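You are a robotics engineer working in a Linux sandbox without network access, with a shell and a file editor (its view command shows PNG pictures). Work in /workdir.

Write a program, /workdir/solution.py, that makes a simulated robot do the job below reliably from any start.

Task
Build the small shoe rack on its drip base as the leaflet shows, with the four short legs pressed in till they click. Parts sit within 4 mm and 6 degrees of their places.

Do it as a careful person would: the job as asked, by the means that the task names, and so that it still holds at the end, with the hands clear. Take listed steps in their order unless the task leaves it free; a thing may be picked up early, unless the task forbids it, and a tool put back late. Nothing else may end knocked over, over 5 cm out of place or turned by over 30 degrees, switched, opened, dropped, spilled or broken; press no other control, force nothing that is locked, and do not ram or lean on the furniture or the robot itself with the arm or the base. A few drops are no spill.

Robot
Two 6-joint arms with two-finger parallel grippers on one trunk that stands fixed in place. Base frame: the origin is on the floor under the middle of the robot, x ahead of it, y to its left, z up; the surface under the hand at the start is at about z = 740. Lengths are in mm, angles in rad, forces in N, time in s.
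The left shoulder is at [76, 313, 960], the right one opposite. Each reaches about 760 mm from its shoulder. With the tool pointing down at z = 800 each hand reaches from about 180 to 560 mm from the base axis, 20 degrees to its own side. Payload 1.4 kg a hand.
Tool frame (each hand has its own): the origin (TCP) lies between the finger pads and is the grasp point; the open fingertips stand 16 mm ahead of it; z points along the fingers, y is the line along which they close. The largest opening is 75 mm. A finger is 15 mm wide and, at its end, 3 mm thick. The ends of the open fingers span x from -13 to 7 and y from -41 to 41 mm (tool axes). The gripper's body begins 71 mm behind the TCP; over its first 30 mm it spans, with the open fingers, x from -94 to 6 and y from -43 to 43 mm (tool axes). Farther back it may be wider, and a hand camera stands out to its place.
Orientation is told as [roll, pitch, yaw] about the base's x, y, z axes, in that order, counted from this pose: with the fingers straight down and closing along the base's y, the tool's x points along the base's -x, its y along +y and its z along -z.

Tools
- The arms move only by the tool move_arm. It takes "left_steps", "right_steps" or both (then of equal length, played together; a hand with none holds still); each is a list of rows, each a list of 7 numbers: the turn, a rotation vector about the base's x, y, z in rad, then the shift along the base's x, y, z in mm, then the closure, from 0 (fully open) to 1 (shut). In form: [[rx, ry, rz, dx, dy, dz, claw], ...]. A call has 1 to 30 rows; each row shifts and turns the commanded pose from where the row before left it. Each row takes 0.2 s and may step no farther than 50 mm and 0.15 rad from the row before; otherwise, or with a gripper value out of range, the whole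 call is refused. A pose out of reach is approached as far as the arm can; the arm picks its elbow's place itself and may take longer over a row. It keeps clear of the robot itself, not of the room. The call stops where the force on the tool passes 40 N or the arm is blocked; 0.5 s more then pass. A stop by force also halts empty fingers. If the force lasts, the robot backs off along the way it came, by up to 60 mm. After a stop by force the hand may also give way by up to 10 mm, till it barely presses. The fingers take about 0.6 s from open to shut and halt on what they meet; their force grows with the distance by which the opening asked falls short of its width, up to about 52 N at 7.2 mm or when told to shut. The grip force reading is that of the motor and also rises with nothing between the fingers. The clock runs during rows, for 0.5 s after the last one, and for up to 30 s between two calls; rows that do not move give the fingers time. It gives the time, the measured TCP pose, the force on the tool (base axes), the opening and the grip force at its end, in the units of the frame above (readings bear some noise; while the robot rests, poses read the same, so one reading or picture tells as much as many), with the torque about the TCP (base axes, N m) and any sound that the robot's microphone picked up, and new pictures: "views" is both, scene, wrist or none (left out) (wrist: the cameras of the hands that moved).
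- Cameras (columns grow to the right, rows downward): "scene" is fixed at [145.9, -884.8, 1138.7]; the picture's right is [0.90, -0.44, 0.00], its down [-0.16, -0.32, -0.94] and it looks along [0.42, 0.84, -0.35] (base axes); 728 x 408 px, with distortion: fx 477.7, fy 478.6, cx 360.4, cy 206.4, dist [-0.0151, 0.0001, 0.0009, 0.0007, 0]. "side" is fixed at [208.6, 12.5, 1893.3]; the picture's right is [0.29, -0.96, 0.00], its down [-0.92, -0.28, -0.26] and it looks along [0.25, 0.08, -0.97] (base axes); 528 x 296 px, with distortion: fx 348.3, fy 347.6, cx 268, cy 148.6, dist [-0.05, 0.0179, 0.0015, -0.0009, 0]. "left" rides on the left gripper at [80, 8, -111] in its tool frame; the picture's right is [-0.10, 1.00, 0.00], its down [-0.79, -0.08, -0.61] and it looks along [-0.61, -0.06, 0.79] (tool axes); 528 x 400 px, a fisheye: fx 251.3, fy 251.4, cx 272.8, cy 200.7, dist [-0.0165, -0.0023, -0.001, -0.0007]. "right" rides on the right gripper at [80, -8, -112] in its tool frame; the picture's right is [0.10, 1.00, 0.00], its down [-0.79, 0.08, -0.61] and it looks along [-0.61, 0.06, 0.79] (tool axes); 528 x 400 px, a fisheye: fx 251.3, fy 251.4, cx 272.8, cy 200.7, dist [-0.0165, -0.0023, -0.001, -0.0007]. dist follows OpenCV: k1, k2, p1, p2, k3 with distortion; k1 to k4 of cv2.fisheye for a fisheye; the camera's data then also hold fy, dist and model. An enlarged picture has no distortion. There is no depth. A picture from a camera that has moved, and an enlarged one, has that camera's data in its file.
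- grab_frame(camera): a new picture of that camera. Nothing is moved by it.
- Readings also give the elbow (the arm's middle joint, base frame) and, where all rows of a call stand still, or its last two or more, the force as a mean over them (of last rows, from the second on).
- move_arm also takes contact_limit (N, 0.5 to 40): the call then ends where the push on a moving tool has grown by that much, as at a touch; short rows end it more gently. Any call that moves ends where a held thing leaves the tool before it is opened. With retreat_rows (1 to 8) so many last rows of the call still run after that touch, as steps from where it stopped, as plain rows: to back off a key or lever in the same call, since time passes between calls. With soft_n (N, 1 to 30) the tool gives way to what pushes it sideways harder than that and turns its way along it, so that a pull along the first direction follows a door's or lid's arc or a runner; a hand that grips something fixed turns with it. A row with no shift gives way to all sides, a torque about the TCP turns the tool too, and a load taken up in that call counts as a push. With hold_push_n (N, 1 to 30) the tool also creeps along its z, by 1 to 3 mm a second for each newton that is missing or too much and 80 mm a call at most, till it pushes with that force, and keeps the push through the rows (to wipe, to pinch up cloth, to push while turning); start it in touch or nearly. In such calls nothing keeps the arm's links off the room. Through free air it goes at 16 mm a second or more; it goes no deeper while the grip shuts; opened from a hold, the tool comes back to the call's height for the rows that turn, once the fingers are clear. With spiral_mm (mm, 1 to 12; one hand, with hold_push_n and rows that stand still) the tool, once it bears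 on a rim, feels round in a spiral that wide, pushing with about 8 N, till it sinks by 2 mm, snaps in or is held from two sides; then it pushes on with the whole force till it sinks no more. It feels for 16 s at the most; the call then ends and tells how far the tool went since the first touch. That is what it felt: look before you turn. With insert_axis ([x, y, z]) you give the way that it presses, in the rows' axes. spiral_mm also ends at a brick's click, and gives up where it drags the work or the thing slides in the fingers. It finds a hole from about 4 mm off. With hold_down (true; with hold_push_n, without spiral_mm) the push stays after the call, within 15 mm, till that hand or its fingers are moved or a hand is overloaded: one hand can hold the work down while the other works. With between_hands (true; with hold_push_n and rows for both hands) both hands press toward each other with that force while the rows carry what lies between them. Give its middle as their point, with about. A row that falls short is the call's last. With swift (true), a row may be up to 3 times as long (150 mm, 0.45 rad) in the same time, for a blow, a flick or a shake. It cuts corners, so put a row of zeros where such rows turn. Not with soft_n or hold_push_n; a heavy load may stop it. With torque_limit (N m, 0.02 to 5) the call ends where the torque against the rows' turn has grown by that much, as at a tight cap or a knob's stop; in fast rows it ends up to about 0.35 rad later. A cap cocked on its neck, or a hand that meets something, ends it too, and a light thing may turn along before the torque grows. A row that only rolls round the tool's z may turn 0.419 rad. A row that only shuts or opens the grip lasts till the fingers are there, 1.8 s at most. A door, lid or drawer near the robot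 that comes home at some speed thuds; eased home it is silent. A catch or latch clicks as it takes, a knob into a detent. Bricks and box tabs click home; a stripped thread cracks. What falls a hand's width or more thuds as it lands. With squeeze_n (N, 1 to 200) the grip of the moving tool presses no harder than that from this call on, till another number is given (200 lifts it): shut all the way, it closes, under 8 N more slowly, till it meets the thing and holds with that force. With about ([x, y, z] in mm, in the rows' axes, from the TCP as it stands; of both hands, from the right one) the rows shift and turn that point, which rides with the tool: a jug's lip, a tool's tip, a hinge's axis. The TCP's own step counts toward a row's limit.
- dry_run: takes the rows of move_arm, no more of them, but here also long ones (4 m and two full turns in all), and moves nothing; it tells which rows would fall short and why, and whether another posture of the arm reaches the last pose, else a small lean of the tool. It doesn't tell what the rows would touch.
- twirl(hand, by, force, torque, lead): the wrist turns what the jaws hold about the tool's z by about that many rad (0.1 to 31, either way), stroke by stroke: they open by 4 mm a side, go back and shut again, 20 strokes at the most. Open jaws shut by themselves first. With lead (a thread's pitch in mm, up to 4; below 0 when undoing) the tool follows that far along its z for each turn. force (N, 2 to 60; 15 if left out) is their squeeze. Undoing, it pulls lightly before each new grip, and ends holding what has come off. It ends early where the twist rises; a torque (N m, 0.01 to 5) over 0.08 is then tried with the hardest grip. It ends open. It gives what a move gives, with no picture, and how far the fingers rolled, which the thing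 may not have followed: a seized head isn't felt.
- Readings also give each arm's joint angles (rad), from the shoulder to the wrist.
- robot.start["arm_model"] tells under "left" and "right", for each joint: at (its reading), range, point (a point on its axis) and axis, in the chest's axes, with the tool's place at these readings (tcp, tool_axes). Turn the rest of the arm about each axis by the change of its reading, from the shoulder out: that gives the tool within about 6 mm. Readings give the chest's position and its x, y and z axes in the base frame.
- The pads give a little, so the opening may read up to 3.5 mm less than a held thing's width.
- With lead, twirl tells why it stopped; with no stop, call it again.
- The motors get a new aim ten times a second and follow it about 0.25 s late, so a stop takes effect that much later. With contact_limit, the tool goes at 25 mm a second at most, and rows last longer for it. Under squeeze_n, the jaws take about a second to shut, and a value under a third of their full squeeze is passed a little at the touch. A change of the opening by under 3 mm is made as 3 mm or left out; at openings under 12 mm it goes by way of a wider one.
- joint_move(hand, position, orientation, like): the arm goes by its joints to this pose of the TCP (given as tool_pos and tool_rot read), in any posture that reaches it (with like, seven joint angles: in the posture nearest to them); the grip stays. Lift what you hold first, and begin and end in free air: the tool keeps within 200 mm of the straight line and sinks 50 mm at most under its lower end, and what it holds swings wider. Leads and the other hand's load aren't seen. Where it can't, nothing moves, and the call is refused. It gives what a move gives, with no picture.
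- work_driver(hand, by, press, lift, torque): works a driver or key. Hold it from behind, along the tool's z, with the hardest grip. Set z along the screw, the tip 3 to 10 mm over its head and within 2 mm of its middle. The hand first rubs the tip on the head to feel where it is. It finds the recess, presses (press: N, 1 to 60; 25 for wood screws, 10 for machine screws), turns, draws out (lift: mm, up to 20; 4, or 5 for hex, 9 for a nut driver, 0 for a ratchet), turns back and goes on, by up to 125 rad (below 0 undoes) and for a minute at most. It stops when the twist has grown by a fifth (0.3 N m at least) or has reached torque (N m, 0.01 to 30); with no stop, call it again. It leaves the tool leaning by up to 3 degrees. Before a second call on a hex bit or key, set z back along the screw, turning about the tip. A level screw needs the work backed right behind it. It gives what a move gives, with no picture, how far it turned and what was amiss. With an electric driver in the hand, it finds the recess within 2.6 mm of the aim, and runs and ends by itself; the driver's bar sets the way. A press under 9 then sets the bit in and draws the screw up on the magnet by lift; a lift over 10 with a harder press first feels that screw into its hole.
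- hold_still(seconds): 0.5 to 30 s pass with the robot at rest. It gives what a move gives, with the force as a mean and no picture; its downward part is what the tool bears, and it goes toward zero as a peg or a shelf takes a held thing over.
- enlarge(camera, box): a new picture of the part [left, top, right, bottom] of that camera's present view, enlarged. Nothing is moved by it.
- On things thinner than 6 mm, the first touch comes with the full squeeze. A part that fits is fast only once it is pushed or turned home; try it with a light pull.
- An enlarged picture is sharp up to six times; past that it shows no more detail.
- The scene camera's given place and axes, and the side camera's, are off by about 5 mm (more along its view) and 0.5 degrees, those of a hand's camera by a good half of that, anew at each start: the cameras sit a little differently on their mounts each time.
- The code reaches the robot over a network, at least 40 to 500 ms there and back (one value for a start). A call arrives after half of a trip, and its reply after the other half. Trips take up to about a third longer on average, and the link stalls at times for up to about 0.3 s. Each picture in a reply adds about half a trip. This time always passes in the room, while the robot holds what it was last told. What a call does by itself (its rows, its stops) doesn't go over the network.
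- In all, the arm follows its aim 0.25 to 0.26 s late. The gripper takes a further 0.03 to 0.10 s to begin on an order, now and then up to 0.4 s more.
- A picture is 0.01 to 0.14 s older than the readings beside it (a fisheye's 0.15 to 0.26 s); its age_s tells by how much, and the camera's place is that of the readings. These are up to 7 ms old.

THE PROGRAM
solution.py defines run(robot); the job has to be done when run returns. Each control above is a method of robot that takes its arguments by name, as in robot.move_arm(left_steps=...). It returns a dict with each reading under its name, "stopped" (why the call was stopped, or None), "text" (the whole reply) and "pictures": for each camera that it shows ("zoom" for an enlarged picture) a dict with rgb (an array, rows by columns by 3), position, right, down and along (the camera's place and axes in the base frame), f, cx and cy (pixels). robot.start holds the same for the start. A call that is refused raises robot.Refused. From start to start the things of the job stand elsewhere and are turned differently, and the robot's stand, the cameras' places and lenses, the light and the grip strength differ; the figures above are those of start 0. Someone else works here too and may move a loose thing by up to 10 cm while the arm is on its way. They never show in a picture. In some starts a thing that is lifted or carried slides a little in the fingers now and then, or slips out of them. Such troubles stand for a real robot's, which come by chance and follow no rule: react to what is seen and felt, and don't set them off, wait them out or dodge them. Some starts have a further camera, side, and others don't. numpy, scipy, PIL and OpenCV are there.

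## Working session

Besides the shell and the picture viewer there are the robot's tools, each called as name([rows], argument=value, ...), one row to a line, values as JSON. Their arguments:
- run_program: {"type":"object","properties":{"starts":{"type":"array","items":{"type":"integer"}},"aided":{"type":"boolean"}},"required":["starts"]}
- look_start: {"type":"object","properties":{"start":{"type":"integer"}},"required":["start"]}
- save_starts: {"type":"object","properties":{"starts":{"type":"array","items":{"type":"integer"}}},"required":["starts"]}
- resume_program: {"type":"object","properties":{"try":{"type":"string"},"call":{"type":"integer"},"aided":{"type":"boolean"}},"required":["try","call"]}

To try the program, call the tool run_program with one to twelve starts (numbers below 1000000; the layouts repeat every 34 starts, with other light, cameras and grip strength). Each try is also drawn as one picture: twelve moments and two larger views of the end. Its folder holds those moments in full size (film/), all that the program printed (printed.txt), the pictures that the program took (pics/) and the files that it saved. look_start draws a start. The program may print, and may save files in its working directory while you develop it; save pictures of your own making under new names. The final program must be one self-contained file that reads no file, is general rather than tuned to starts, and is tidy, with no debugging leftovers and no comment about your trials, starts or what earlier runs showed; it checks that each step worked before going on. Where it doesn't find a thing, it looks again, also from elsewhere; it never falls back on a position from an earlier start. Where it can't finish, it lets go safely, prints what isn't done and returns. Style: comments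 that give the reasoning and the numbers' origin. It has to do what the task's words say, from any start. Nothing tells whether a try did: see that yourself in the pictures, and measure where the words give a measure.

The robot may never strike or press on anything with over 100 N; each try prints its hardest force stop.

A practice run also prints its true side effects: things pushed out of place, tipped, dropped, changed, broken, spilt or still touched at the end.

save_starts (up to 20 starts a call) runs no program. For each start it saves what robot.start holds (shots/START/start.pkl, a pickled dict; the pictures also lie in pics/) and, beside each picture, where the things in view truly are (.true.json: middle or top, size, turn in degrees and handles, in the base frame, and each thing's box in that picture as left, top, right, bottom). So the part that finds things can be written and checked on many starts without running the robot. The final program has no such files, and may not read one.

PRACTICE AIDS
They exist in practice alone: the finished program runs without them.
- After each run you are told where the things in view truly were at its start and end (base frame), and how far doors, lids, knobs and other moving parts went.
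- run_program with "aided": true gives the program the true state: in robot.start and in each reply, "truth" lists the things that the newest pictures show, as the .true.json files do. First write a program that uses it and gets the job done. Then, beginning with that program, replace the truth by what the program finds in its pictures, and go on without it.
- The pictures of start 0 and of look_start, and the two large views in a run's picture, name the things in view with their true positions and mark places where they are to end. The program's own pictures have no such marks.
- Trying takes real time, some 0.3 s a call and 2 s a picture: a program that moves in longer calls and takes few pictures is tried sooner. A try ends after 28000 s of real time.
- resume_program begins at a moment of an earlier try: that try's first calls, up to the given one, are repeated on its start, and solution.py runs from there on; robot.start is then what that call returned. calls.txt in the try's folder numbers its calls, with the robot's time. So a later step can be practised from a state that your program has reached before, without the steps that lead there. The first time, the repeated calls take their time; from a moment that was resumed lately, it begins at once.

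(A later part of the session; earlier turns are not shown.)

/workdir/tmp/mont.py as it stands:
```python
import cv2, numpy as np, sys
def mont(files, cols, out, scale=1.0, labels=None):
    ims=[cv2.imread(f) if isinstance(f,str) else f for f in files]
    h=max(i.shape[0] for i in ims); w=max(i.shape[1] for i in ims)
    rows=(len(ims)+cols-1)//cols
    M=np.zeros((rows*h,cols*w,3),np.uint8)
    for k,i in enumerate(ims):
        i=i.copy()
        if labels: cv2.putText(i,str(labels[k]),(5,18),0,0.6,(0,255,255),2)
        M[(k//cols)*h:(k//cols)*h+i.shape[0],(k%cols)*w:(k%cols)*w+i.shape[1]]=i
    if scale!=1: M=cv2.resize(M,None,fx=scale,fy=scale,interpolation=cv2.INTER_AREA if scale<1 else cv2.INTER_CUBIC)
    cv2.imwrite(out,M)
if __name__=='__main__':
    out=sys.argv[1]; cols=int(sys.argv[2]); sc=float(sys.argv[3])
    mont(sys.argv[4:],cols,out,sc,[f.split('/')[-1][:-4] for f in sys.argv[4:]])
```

run_program(starts=[2,3,8,23,26,31], aided=true)

```text
start 2: the program ran to its end; ended at 39 s after 15 calls; force stops 0; side effects: none; picture: runs/022_start2/film.png
truly, at the start (base frame, mm): drip base middle [465.0, -115.0, 754.0], turned -88.0 degrees; long post middle [541.0, 318.0, 811.0], turned -96.0 degrees; long post middle [536.0, 271.0, 811.0], turned -96.0 degrees; long post middle [532.0, 225.0, 811.0], turned -96.0 degrees; long post middle [528.0, 178.0, 811.0], turned -96.0 degrees; side bar middle [222.0, 32.0, 762.0], turned -7.0 degrees; side bar middle [239.0, -324.0, 762.0], turned 174.0 degrees; shelf rod middle [447.0, -380.0, 763.0], turned -2.0 degrees; shelf rod middle [445.0, -418.0, 763.0], turned -2.0 degrees; shelf rod middle [444.0, -456.0, 763.0], turned -2.0 degrees; side bar middle [295.0, -13.0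, 762.0], turned 170.0 degrees; side bar middle [314.0, -227.0, 762.0], turned -8.0 degrees; shelf rod middle [442.0, -494.0, 763.0], turned -2.0 degrees; shelf rod middle [440.0, -532.0, 763.0], turned -2.0 degrees; shelf rod middle [439.0, -570.0, 763.0], turned -2.0 degrees; hoop handle middle [410.0, 260.0, 784.0], turned -6.0 degrees
truly, at the end (base frame, mm): drip base middle [465.0, -115.0, 754.0], turned -88.0 degrees; long post middle [541.0, 318.0, 811.0], turned -96.0 degrees; long post middle [536.0, 271.0, 811.0], turned -96.0 degrees; long post middle [532.0, 225.0, 811.0], turned -96.0 degrees; long post middle [528.0, 178.0, 811.0], turned -96.0 degrees; side bar middle [222.0, 32.0, 762.0], turned -7.0 degrees; side bar middle [239.0, -324.0, 762.0], turned 174.0 degrees; shelf rod middle [447.0, -380.0, 763.0], turned -2.0 degrees; shelf rod middle [445.0, -418.0, 763.0], turned -2.0 degrees; shelf rod middle [444.0, -456.0, 763.0], turned -2.0 degrees; side bar middle [295.0, -13.0, 762.0], turned 170.0 degrees; side bar middle [314.0, -227.0, 762.0], turned -8.0 degrees; shelf rod middle [442.0, -494.0, 763.0], turned -2.0 degrees; shelf rod middle [440.0, -532.0, 763.0], turned -2.0 degrees; shelf rod middle [439.0, -570.0, 763.0], turned -2.0 degrees; hoop handle middle [410.0, 260.0, 784.0], turned -6.0 degrees
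                                                                                                                                                                                                                                                                                                                                                                                                                                                                                                                                                                                                                                                                                                                                                                                                                                                                                                                                                                                                                                                                                                                                                                                                                                                                                                                                                                                                                                                                                                                                                                                                                                                                                                                                                                                                                                                                                                                                                                                                                                                                                                                                                                                                                                                                                                                                                                                                                                                                                                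                                                                                               DONE

start 3: the program ran to its end; ended at 44 s after 17 calls; force stops 0; side effects: none; picture: runs/022_start3/film.png
truly, at the start (base frame, mm): drip base middle [700.0, -23.0, 754.0], turned -81.0 degrees; long post middle [647.0, 401.0, 811.0], turned -76.0 degrees; long post middle [658.0, 356.0, 811.0], turned -76.0 degrees; long post middle [669.0, 311.0, 811.0], turned -76.0 degrees; long post middle [680.0, 265.0, 811.0], turned -76.0 degrees; side bar middle [454.0, 72.0, 762.0], turned 0.0 degrees; side bar middle [438.0, -122.0, 762.0], turned -180.0 degrees; shelf rod middle [525.0, -308.0, 763.0], turned -2.0 degrees; shelf rod middle [524.0, -346.0, 763.0], turned -2.0 degrees; shelf rod middle [523.0, -384.0, 763.0], turned -2.0 degrees; side bar middle [517.0, 43.0, 762.0], turned 175.0 degrees; side bar middle [500.0, -168.0, 762.0], turned 162.0 degrees; shelf rod middle [522.0, -422.0, 763.0], turned -2.0 degrees; shelf rod middle [521.0, -460.0, 763.0], turned -2.0 degrees; shelf rod middle [520.0, -498.0, 763.0], turned -2.0 degrees; hoop handle middle [542.0, 303.0, 784.0], turned 14.0 degrees
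truly, at the end (base frame, mm): drip base middle [700.0, -23.0, 754.0], turned -81.0 degrees; long post middle [647.0, 401.0, 811.0], turned -76.0 degrees; long post middle [658.0, 356.0, 811.0], turned -76.0 degrees; long post middle [669.0, 311.0, 811.0], turned -76.0 degrees; long post middle [680.0, 265.0, 811.0], turned -76.0 degrees; side bar middle [454.0, 72.0, 762.0], turned 0.0 degrees; side bar middle [438.0, -122.0, 762.0], turned -180.0 degrees; shelf rod middle [525.0, -308.0, 763.0], turned -2.0 degrees; shelf rod middle [524.0, -346.0, 763.0], turned -2.0 degrees; shelf rod middle [523.0, -384.0, 763.0], turned -2.0 degrees; side bar middle [517.0, 43.0, 762.0], turned 175.0 degrees; side bar middle [500.0, -168.0, 762.0], turned 162.0 degrees; shelf rod middle [522.0, -422.0, 763.0], turned -2.0 degrees; shelf rod middle [521.0, -460.0, 763.0], turned -2.0 degrees; shelf rod middle [520.0, -498.0, 763.0], turned -2.0 degrees; hoop handle middle [542.0, 303.0, 784.0], turned 14.0 degrees
                                                                                                                                                                                                                                                                                                                                                                                                                                                                                                                                                                                                                                                                                                                                                                                                                                                                                                                                                                                                                                                                                                                                                                                                                                                                                                                                                                                                                                 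                                                                                                                                                                                                                                                                                                                                                                                                                                                                                                                                                                                                                                                                                                                                                                                                                                                                                                                                                                                                                                                                                                                                                              DONE

start 8: the program ran to its end; ended at 107 s after 37 calls; force stops 0; side effects: none; picture: runs/022_start8/film.png
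truly, at the start (base frame, mm): drip base middle [437.0, 27.0, 754.0], turned 90.0 degrees; long post middle [547.0, 464.0, 811.0], turned -90.0 degrees; long post middle [547.0, 417.0, 811.0], turned -90.0 degrees; long post middle [547.0, 370.0, 811.0], turned -90.0 degrees; long post middle [547.0, 324.0, 811.0], turned -90.0 degrees; side bar middle [278.0, 167.0, 762.0], turned 159.0 degrees; side bar middle [225.0, -42.0, 762.0], turned 178.0 degrees; shelf rod middle [387.0, -206.0, 763.0], turned -10.0 degrees; shelf rod middle [381.0, -244.0, 763.0], turned -10.0 degrees; shelf rod middle [374.0, -281.0, 763.0], turned -10.0 degrees; side bar middle [459.0, 250.0, 762.0], turned -91.0 degrees; side bar middle [289.0, -25.0, 762.0], turned -4.0 degrees; shelf rod middle [367.0, -319.0, 763.0], turned -10.0 degrees; shelf rod middle [361.0, -356.0, 763.0], turned -10.0 degrees; shelf rod middle [354.0, -393.0, 763.0], turned -10.0 degrees; hoop handle middle [422.0, 394.0, 784.0], turned 0.0 degrees
truly, at the end (base frame, mm): drip base middle [437.0, 27.0, 754.0], turned 90.0 degrees; long post middle [547.0, 464.0, 811.0], turned -90.0 degrees; long post middle [547.0, 417.0, 811.0], turned -90.0 degrees; long post middle [547.0, 370.0, 811.0], turned -90.0 degrees; long post middle [547.0, 324.0, 811.0], turned -90.0 degrees; side bar middle [278.0, 167.0, 762.0], turned 159.0 degrees; side bar middle [225.0, -42.0, 762.0], turned 178.0 degrees; shelf rod middle [387.0, -206.0, 763.0], turned -10.0 degrees; shelf rod middle [381.0, -244.0, 763.0], turned -10.0 degrees; shelf rod middle [374.0, -281.0, 763.0], turned -10.0 degrees; side bar middle [459.0, 250.0, 762.0], turned -91.0 degrees; side bar middle [289.0, -25.0, 762.0], turned -4.0 degrees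; shelf rod middle [367.0, -319.0, 763.0], turned -10.0 degrees; shelf rod middle [361.0, -356.0, 763.0], turned -10.0 degrees; shelf rod middle [354.0, -393.0, 763.0], turned -10.0 degrees; hoop handle middle [422.0, 394.0, 784.0], turned 0.0 degrees
                                                                                                                                                                                                                                                                                                                                                                                                                                                                                                                                                                                                                                                                                                                                                                                                                                                                                                                                                                                                                                                                                                                                                                                                                                                                                                                                                                                                                                                                                                                                                                                                                                                                                                                                                                                                                                                                                                                                                                                                                                                                                                                                                                                                                                    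                                                                                                                                                                                                                                                                                                                                                           DONE

start 23: the program ran to its end; ended at 35 s after 15 calls; force stops 0; side effects: none; picture: runs/022_start23/film.png
truly, at the start (base frame, mm): drip base middle [644.0, -70.0, 754.0], turned 89.0 degrees; long post middle [716.0, 373.0, 811.0], turned -104.0 degrees; long post middle [705.0, 328.0, 811.0], turned -104.0 degrees; long post middle [693.0, 283.0, 811.0], turned -104.0 degrees; long post middle [682.0, 238.0, 811.0], turned -104.0 degrees; side bar middle [414.0, 161.0, 762.0], turned -91.0 degrees; side bar middle [397.0, -141.0, 762.0], turned 169.0 degrees; shelf rod middle [494.0, -297.0, 763.0], turned -7.0 degrees; shelf rod middle [489.0, -334.0, 763.0], turned -7.0 degrees; shelf rod middle [484.0, -372.0, 763.0], turned -7.0 degrees; side bar middle [408.0, 51.0, 762.0], turned -164.0 degrees; side bar middle [496.0, -53.0, 762.0], turned 1.0 degrees; shelf rod middle [479.0, -410.0, 763.0], turned -7.0 degrees; shelf rod middle [475.0, -447.0, 763.0], turned -7.0 degrees; shelf rod middle [470.0, -485.0, 763.0], turned -7.0 degrees; hoop handle middle [578.0, 336.0, 784.0], turned -14.0 degrees
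truly, at the end (base frame, mm): drip base middle [644.0, -70.0, 754.0], turned 89.0 degrees; long post middle [716.0, 373.0, 811.0], turned -104.0 degrees; long post middle [705.0, 328.0, 811.0], turned -104.0 degrees; long post middle [693.0, 283.0, 811.0], turned -104.0 degrees; long post middle [682.0, 238.0, 811.0], turned -104.0 degrees; side bar middle [414.0, 161.0, 762.0], turned -91.0 degrees; side bar middle [397.0, -141.0, 762.0], turned 169.0 degrees; shelf rod middle [494.0, -297.0, 763.0], turned -7.0 degrees; shelf rod middle [489.0, -334.0, 763.0], turned -7.0 degrees; shelf rod middle [484.0, -372.0, 763.0], turned -7.0 degrees; side bar middle [408.0, 51.0, 762.0], turned -164.0 degrees; side bar middle [496.0, -53.0, 762.0], turned 1.0 degrees; shelf rod middle [479.0, -410.0, 763.0], turned -7.0 degrees; shelf rod middle [475.0, -447.0, 763.0], turned -7.0 degrees; shelf rod middle [470.0, -485.0, 763.0], turned -7.0 degrees; hoop handle middle [578.0, 336.0, 784.0], turned -14.0 degrees
                                                                                                                                                                                                                                                                                                                                                                                                                                                                                                                                                                                                                                                                                                                                                                                                                                                                                                                                                                                                                                                                                                                                                                                                                                                                                                                                                                                                                             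                                                                                                                                                                                                                                                                                                                                                                                                                                                                                                                                                                                                                                                                                                                                                                                                                                                                                                                                                                                                                                                                                                                                                                  DONE

start 26: the program ran to its end; ended at 25 s after 11 calls; force stops 0; side effects: none; picture: runs/022_start26/film.png
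truly, at the start (base frame, mm): drip base middle [533.0, 91.0, 754.0], turned -92.0 degrees; long post middle [550.0, 469.0, 811.0], turned -100.0 degrees; long post middle [542.0, 423.0, 811.0], turned -100.0 degrees; long post middle [533.0, 377.0, 811.0], turned -100.0 degrees; long post middle [525.0, 331.0, 811.0], turned -100.0 degrees; side bar middle [344.0, 161.0, 762.0], turned -4.0 degrees; side bar middle [316.0, -38.0, 762.0], turned -16.0 degrees; shelf rod middle [465.0, -184.0, 763.0], turned 7.0 degrees; shelf rod middle [469.0, -222.0, 763.0], turned 7.0 degrees; shelf rod middle [474.0, -260.0, 763.0], turned 7.0 degrees; side bar middle [398.0, 155.0, 762.0], turned 180.0 degrees; side bar middle [400.0, -51.0, 762.0], turned 2.0 degrees; shelf rod middle [478.0, -297.0, 763.0], turned 7.0 degrees; shelf rod middle [483.0, -335.0, 763.0], turned 7.0 degrees; shelf rod middle [488.0, -373.0, 763.0], turned 7.0 degrees; hoop handle middle [414.0, 422.0, 784.0], turned -10.0 degrees
truly, at the end (base frame, mm): drip base middle [533.0, 91.0, 754.0], turned -92.0 degrees; long post middle [550.0, 469.0, 811.0], turned -100.0 degrees; long post middle [542.0, 423.0, 811.0], turned -100.0 degrees; long post middle [533.0, 377.0, 811.0], turned -100.0 degrees; long post middle [525.0, 331.0, 811.0], turned -100.0 degrees; side bar middle [344.0, 161.0, 762.0], turned -4.0 degrees; side bar middle [316.0, -38.0, 762.0], turned -16.0 degrees; shelf rod middle [465.0, -184.0, 763.0], turned 7.0 degrees; shelf rod middle [469.0, -222.0, 763.0], turned 7.0 degrees; shelf rod middle [474.0, -260.0, 763.0], turned 7.0 degrees; side bar middle [398.0, 155.0, 762.0], turned 180.0 degrees; side bar middle [400.0, -51.0, 762.0], turned 2.0 degrees; shelf rod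 middle [478.0, -297.0, 763.0], turned 7.0 degrees; shelf rod middle [483.0, -335.0, 763.0], turned 7.0 degrees; shelf rod middle [488.0, -373.0, 763.0], turned 7.0 degrees; hoop handle middle [414.0, 422.0, 784.0], turned -10.0 degrees
                                                                                                                                                                                                                                                                                                                                                                                                                                                                                                                                                                                                                                                                                                                                                                                                                                                                                                                                                                                                                                                                                                                                                                                                                                                                                                                                                                                                                                                                                                                                                                                                                                                                                                                                                                                                                                                                                                                                                                                                                                                                                                                                                                                                                                                   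                                                                                                                                                                                                                                                                                                             Trouble('the right arm fell short')

start 31: the program ran to its end; ended at 90 s after 30 calls; force stops 0; side effects: none; picture: runs/022_start31/film.png
truly, at the start (base frame, mm): drip base middle [607.0, -27.0, 754.0], turned 179.0 degrees; long post middle [621.0, 454.0, 811.0], turned -79.0 degrees; long post middle [630.0, 409.0, 811.0], turned -79.0 degrees; long post middle [638.0, 363.0, 811.0], turned -79.0 degrees; long post middle [647.0, 317.0, 811.0], turned -79.0 degrees; side bar middle [577.0, 205.0, 762.0], turned 85.0 degrees; side bar middle [324.0, 76.0, 762.0], turned -20.0 degrees; shelf rod middle [475.0, -239.0, 763.0], turned 1.0 degrees; shelf rod middle [476.0, -277.0, 763.0], turned 1.0 degrees; shelf rod middle [477.0, -315.0, 763.0], turned 1.0 degrees; side bar middle [398.0, 105.0, 762.0], turned -180.0 degrees; side bar middle [479.0, -178.0, 762.0], turned -87.0 degrees; shelf rod middle [478.0, -353.0, 763.0], turned 1.0 degrees; shelf rod middle [478.0, -391.0, 763.0], turned 1.0 degrees; shelf rod middle [479.0, -429.0, 763.0], turned 1.0 degrees; hoop handle middle [511.0, 363.0, 784.0], turned 11.0 degrees
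truly, at the end (base frame, mm): drip base middle [607.0, -27.0, 754.0], turned 179.0 degrees; long post middle [621.0, 454.0, 811.0], turned -79.0 degrees; long post middle [630.0, 409.0, 811.0], turned -79.0 degrees; long post middle [638.0, 363.0, 811.0], turned -79.0 degrees; long post middle [647.0, 317.0, 811.0], turned -79.0 degrees; side bar middle [577.0, 205.0, 762.0], turned 85.0 degrees; side bar middle [324.0, 76.0, 762.0], turned -20.0 degrees; shelf rod middle [475.0, -239.0, 763.0], turned 1.0 degrees; shelf rod middle [476.0, -277.0, 763.0], turned 1.0 degrees; shelf rod middle [477.0, -315.0, 763.0], turned 1.0 degrees; side bar middle [398.0, 105.0, 762.0], turned -180.0 degrees; side bar middle [479.0, -178.0, 762.0], turned -87.0 degrees; shelf rod middle [478.0, -353.0, 763.0], turned 1.0 degrees; shelf rod middle [478.0, -391.0, 763.0], turned 1.0 degrees; shelf rod middle [479.0, -429.0, 763.0], turned 1.0 degrees; hoop handle middle [511.0, 363.0, 784.0], turned 11.0 degrees
                                                                                                                                                                                                                                                                                                                                                                                                                                                                                                                                                                                                                                                                                                                                                                                                                                                                                                                                                                                                                                                                                                                                                                                                                                                                                                                                                                                                                                      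                                                                                                                                                                                                                                                                                                                                                                                                                                                                                                                                                                                                                                                                                                                                                                                                                                                                                                                                                                                                                                                                                                                                                         DONE
```

```bash
cd /workdir; for s in 2 3 8 23 31; do echo == $s; grep -h "scout\|vs truth\|face\|learn" runs/022_start$s/printed.txt | cut -c1-170; done; echo; grep -v "find" runs/022_start26/printed.txt | cut -c1-250 | head -30
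```

```text
== 2
      find hand learn [271.  91.] 41 hit 180/235 worst 0.00
      find bar face [ 321. -218.] 173 hit 68/59 worst 0.00
      find bar face [ 246. -316.] -5 hit 56/49 worst 0.00
      find bar face [298.  -4.] -10 hit 56/36 worst 0.00
      find hand learn [272.  92.] 41 hit 527/686 worst 0.00
  [6] scout1 l [3.1 0.3 7.4 0.4 -2.9 -0.1] wanted ['rest', 'bar'] {'rest': 0.53, 'bar': 0.63} 5.6s
      find bar face [ 346. -512.] -3 hit 11/11 worst 0.00
      find hand learn [ 458. -367.] 115 hit 323/550 worst 0.00
  [10] scout2 r [5.2 -10.8 4.4 0.3 -0.8 2.4] wanted [] {'bar': 0.63} 2.0s
      find hand learn [414. 109.] -112 hit 346/460 worst 0.00
  [13] scout3 l [4.9 4.9 0.4 2.1 -2.2 -0.9] wanted [] {'bar': 0.63} 0.5s
      find hand learn [460. -76.] 113 hit 461/670 worst 0.00
  [15] scout4 r [1.1 15.6 4.0 -0.1 1.8 -1.2] wanted [] {'bar': 0.63} 0.9s
   vs truth base [9.7 15.1] -0.0
   vs truth holder [6.7 18.8] 0.3
   vs truth bar [7.9 11.5] 0.5
   vs truth bar [6.7 8.9] 0.3
   vs truth bar [4.2 13.5] 0.1
   vs truth rest [-2.7 12.9] 0.9
   vs truth bar [105.1 -183.8] -176.5
== 3
      find hand learn [ 329. -167.] 11 hit 139/163 worst 0.00
      find bar face [ 436. -120.] 1 hit 61/42 worst 0.00
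      find bar face [ 500. -165.] -16 hit 55/31 worst 0.00
      find bar face [450.  76.] -179 hit 80/55 worst 0.00
      find bar face [513.  48.] -4 hit 80/51 worst 0.00
      find hand learn [ 331. -171.] 10 hit 751/930 worst 0.00
  [8] scout1 l [-1.8 2.6 -6.9 3.7 2.2 -0.7] wanted ['holder'] {} 7.1s
      find hand learn [ 466. -194.] 105 hit 424/526 worst 0.00
  [11] scout2 r [-1.9 2.9 5.4 1.8 1.3 0.0] wanted ['holder'] {} 1.4s
      find hand learn [414.  99.] 45 hit 739/890 worst 0.00
  [13] scout3 l [0.3 0.6 2.8 -0.9 -0.1 -1.0] wanted ['holder'] {} 1.2s
      find hand learn [ 292. -170.] -150 hit 578/691 worst 0.00
  [15] scout4 r [-2.5 0.1 0.5 0.0 -0.3 0.1] wanted ['holder'] {} 1.6s
      find hand learn [507. 315.] 81 hit 264/322 worst 0.00
  [17] scout5 l [2.4 0.3 0.9 -0.5 -0.5 -0.3] wanted [] {} 1.5s
   vs truth base [-2.1 3.0] -0.7
   vs truth rest [-4.2 2.2] 0.7
   vs truth bar [-3.2 2.4] 0.1
   vs truth bar [-2.9 2.3] 0.5
   vs truth bar [-2.4 5.0] 0.7
   vs truth bar [-1.5 5.2] 0.1
   vs truth holder [-1.0 4.4] -0.3
== 8
      find hand learn [341. 206.] -64 hit 167/220 worst 0.00
      find bar face [460. 247.] 89 hit 92/73 worst 0.00
      find bar face [287. -29.] 175 hit 58/46 worst 0.00
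      find hand learn [341. 207.] -64 hit 305/386 worst 0.00
  [5] scout1 l [-0.5 0.4 -0.2 1.1 0.8 0.1] wanted ['holder', 'rest', 'bar', 'bar'] {'rest': 0.53} 5.0s
      find hand learn [ 385. -350.] 63 hit 405/634 worst 0.00
  [8] scout2 r [-1.1 0.7 2.5 -0.1 0.6 0.3] wanted ['holder', 'bar', 'bar'] {} 2.6s
      find bar face [279. 166.] -21 hit 59/38 worst 0.00
      find hand learn [382.  82.] -145 hit 657/813 worst 0.00
  [11] scout3 l [4.0 -1.8 1.4 -0.1 -1.0 0.6] wanted ['bar'] {'bar': 0.62} 3.1s
      find hand learn [257. -43.] 119 hit 425/564 worst 0.00
  [13] scout4 r [1.0 -2.4 -1.9 -0.4 -0.8 -0.4] wanted ['bar'] {} 1.1s
      find hand learn [416. 165.] 53 hit 584/709 worst 0.00
  [15] scout5 l [-0.3 -2.5 1.9 0.6 -1.3 0.2] wanted ['bar'] {} 1.1s
      find hand learn [ 434. -246.] -61 hit 399/606 worst 0.00
  [18] scout6 r [-1.7 -2.9 -0.9 1.0 0.4 0.3] wanted ['bar'] {} 1.0s
      find hand learn [475. 372.] 93 hit 279/347 worst 0.00
  [20] scout7 l [-0.8 -0.1 0.2 -0.3 0.2 0.1] wanted ['bar'] {'bar': 0.47} 1.0s
      find hand learn [ 367. -108.] -77 hit 359/498 worst 0.00
  [22] scout8 r [-0.3 0.5 -3.0 -0.6 0.1 0.2] wanted ['bar'] {} 1.0s
      find hand learn [261.  47.] 27 hit 743/950 worst 0.00
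  [24] scout9 l [-0.9 -0.8 0.6 0.2 -0.3 0.1] wanted ['bar'] {} 1.2s
      find hand learn [ 450. -329.] -86 hit 189/292 worst 0.00
  [26] scout10 r [0.1 0.1 -0.3 -0.1 -0.2 0.0] wanted ['bar'] {'bar': 0.6} 0.8s
      find hand learn [448. 305.] 76 hit 362/438 worst 0.00
  [28] scout11 l [0.2 0.2 0.2 -0.1 -0.0 -0.0] wanted ['bar'] {'bar': 0.6} 1.1s
      find hand learn [ 420. -241.] -89 hit 393/614 worst 0.00
  [30] scout12 r [0.3 -1.4 -0.9 -0.2 0.0 -0.0] wanted ['bar'] {} 1.0s
      find hand learn [375. 427.] 85 hit 190/214 worst 0.00
  [32] scout13 l [0.1 0.1 -0.4 0.0 -0.1 0.0] wanted ['bar'] {} 1.0s
      find hand learn [ 434. -109.] -82 hit 385/575 worst 0.00
  [34] scout14 r [-0.1 1.8 1.9 0.3 -0.1 -0.1] wanted ['bar'] {'bar': 0.53} 1.0s
      find bar face [221. -41.] 177 hit 58/58 worst 0.00
      find hand learn [293. -35.] 24 hit 523/748 worst 0.00
  [37] scout15 l [-3.2 1.0 -1.1 0.2 0.3 0.3] wanted [] {'bar': 0.71} 1.4s
   vs truth base [1.9 -0.3] 0.1
   vs truth bar [-0.6 -1.2] 0.0
   vs truth bar [-2.8 -0.1] -0.2
   vs truth rest [-4.1 -4.7] 0.9
   vs truth holder [0.6 -1.1] 0.2
   vs truth bar [-2.8 0.2] -0.2
   vs truth bar [-4.5 -0.5] -0.2
== 23
      find hand learn [271.  93.] 42 hit 155/186 worst 0.00
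      find bar face [418.  59.] 15 hit 49/28 worst 0.00
      find bar face [506. -46.] -179 hit 62/35 worst 0.00
      find bar face [ 406. -135.] -12 hit 67/34 worst 0.00
      find bar face [425. 170.] 89 hit 49/31 worst 0.00
      find hand learn [271.  92.] 42 hit 634/800 worst 0.00
  [8] scout1 l [1.3 -2.4 3.4 -2.6 -0.9 0.4] wanted ['holder'] {'rest': 0.71} 6.0s
      find hand learn [ 449. -224.] 77 hit 385/558 worst 0.00
  [11] scout2 r [-0.9 -1.6 -3.6 -0.3 3.8 -0.7] wanted ['holder'] {'rest': 0.71} 1.5s
      find hand learn [425. 164.] 50 hit 702/874 worst 0.00
  [13] scout3 l [0.0 -5.0 -0.0 -0.1 -0.8 0.7] wanted [] {'rest': 0.71} 1.9s
      find hand learn [ 385. -346.] 63 hit 387/591 worst 0.00
  [15] scout4 r [-6.1 2.1 -1.6 0.9 0.4 0.6] wanted [] {'rest': 0.71} 0.4s
   vs truth base [-0.1 -7.1] -0.9
   vs truth rest [-45.7 -3.6] -2.0
   vs truth bar [1.5 -1.7] -1.7
   vs truth bar [0.1 -6.0] -1.1
   vs truth bar [-2.0 -6.5] -1.7
   vs truth bar [4.5 -2.6] -0.9
   vs truth holder [9.6 -6.8] -1.3
== 31
      find hand learn [268.  95.] 45 hit 174/200 worst 0.00
      find bar face [588. 209.] -96 hit 88/58 worst 0.00
      find bar face [407. 110.] 179 hit 40/72 worst 0.00
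      find bar face [333.  82.] 160 hit 56/30 worst 0.00
      find bar face [278. 469.] -2 hit 38/32 worst 0.00
      find hand learn [268.  95.] 45 hit 413/513 worst 0.00
  [8] scout1 l [2.3 -4.0 2.6 -3.8 -2.5 0.6] wanted ['holder', 'rest'] {'rest': 0.49} 6.3s
      find hand learn [ 472. -398.] 76 hit 343/497 worst 0.00
  [11] scout2 r [-0.5 1.2 3.2 2.0 1.5 -0.8] wanted ['holder'] {} 1.9s
      find hand learn [437. 145.] -79 hit 426/545 worst 0.00
  [14] scout3 l [4.8 0.5 -1.5 1.5 1.3 0.6] wanted ['holder'] {} 1.6s
      find hand learn [ 423. -136.] 104 hit 404/514 worst 0.00
  [16] scout4 r [5.3 -5.5 -0.5 -0.5 1.2 -2.5] wanted ['holder'] {} 1.7s
      find hand learn [439. 342.] 71 hit 218/313 worst 0.00
  [19] scout5 l [1.2 0.5 1.7 0.3 0.1 0.4] wanted ['holder'] {} 1.6s
      find hand learn [ 435. -260.] -66 hit 541/788 worst 0.00
  [22] scout6 r [-1.3 -8.5 -3.0 0.2 -0.0 -0.4] wanted ['holder'] {} 1.7s
      find bar face [586. 202.] -96 hit 67/49 worst 0.00
      find hand learn [421.  91.] 54 hit 444/570 worst 0.00
  [25] scout7 l [-1.1 -2.8 -0.4 0.3 0.4 0.1] wanted ['holder'] {} 2.3s
      find hand learn [ 369. -417.] -148 hit 509/693 worst 0.00
  [27] scout8 r [-2.4 2.5 0.4 0.9 -0.2 0.2] wanted ['holder'] {} 1.1s
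      find hand learn [463. 352.] -62 hit 465/579 worst 0.00
  [30] scout9 l [0.3 -0.1 -0.1 0.0 0.0 0.2] wanted [] {} 1.7s
   vs truth base [1.4 -3.2] -0.6
   vs truth bar [5.3 -1.5] -0.9
   vs truth bar [2.8 -0.6] -0.7
   vs truth bar [2.0 -0.4] -0.4
   vs truth bar [-116.8 359.7] -1.0
   vs truth rest [-3.9 -2.5] -0.5
   vs truth holder [6.3 -0.8] -0.6

    [1] open l 0 -> 0.0 [0.0 0.0 0.0 0.0 -0.0 -0.1]
    [3] go l [327.0 -167.3 981.4] err [-0.4 -1.0 -1.1 -0.5 0.1 -0.0] q [-1.34  0.91  0.86  1.17  0.81 -1.69] t 10.5
  [8] scout1 l [2.2 -1.0 6.9 -1.7 -3.0 0.5] wanted ['holder'] {'bar': 0.8} 6.2s
    [9] open r 0 -> 0.0 [0.1 0.2 -0.1 0.0 0.0 0.1]
   [10] !! the right upper arm leant on something, up to 10 N
   [11] !! the right upper arm leant on something, up to 9 N
Traceback (most recent call last):
  File "solution.py", line 5, in run
    job=Job(Spy(robot));job.survey();compare(job);msg='DONE'
                        ~~~~~~~~~~^^
  File "/workdir/src/f_scene.py", line 271, in survey
    self.seek(wanted, [500, 0], 260, least=4)
    ~~~~~~~~~^^^^^^^^^^^^^^^^^^^^^^^^^^^^^^^^
  File "/workdir/src/f_scene.py", line 227, in seek
    self.go(arm, T, opening=0)
    ~~~~~~~^^^^^^^^^^^^^^^^^^^
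  File "/workdir/dev/hooks.py", line 19, in <lambda>
    f=getattr(cls,name);setattr(cls,name,lambda self,*a,**k:g(f,self,*a,**k))
                                                            ~^^^^^^^^^^^^^^^
  File "/workdir/dev/hooks.py", line 62, in _
    f(self,arm,T,*a,**k);print(f"    [{S['calls']}] go {arm.side[0]}",fmt(T[:3,3]),'err',fmt(way(T,arm.pose)*D6),'q',arm.q,'t',S['t'])
    ~^^^^^^^^^^^^^^^^^^^
  File "/workdir/src/f_scene.py", line 53, in go
    arm.follow(eased(arm, corners), rest=2)
    ~~~~~~~~~~^^^^^^^^^^^^^^^^^^^^^^^^^^^^^
  File "/workdir/src/d_arm.py", line 169, in follow
    raise Trouble(f"the {self.side} arm fell short")
dbg.Trouble: the right arm fell short
                                                                                                                                                                                                                                                          
```

```bash
cd /workdir; ls runs/022_start26/film runs/022_start2/ov runs/022_start31/ov | tr '\n' ' '; python3 tmp/mont.py tmp/a.png 3 0.75 runs/022_start26/film/11_*.png runs/022_start2/ov/002_0.jpg runs/022_start2/ov/002_1.jpg runs/022_start31/ov/001_0.jpg runs/022_start31/ov/001_4.jpg runs/022_start23/ov/001_0.jpg runs/022_start23/ov/004_0.jpg runs/022_start8/ov/003_0.jpg runs/022_start8/ov/015_0.jpg
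```

```text
runs/022_start2/ov: 001.pkl 001_0.jpg 001_1.jpg 001_2.jpg 001_3.jpg 002.pkl 002_0.jpg 002_1.jpg 003.pkl 003_0.jpg 004.pkl 004_0.jpg  runs/022_start26/film: 00_0s.png 01_0s.png 02_9s.png 03_9s.png 04_15s.png 05_15s.png 06_20s.png 07_20s.png 08_25s.png 09_25s.png 10_25s.png 11_25s.png  runs/022_start31/ov: 001.pkl 001_0.jpg 001_1.jpg 001_2.jpg 001_3.jpg 001_4.jpg 002.pkl 002_0.jpg 003.pkl 003_0.jpg 004.pkl 004_0.jpg 005.pkl 005_0.jpg 006.pkl 006_0.jpg 007.pkl 007_0.jpg 007_1.jpg 008.pkl 008_0.jpg 009.pkl 009_0.jpg 
```

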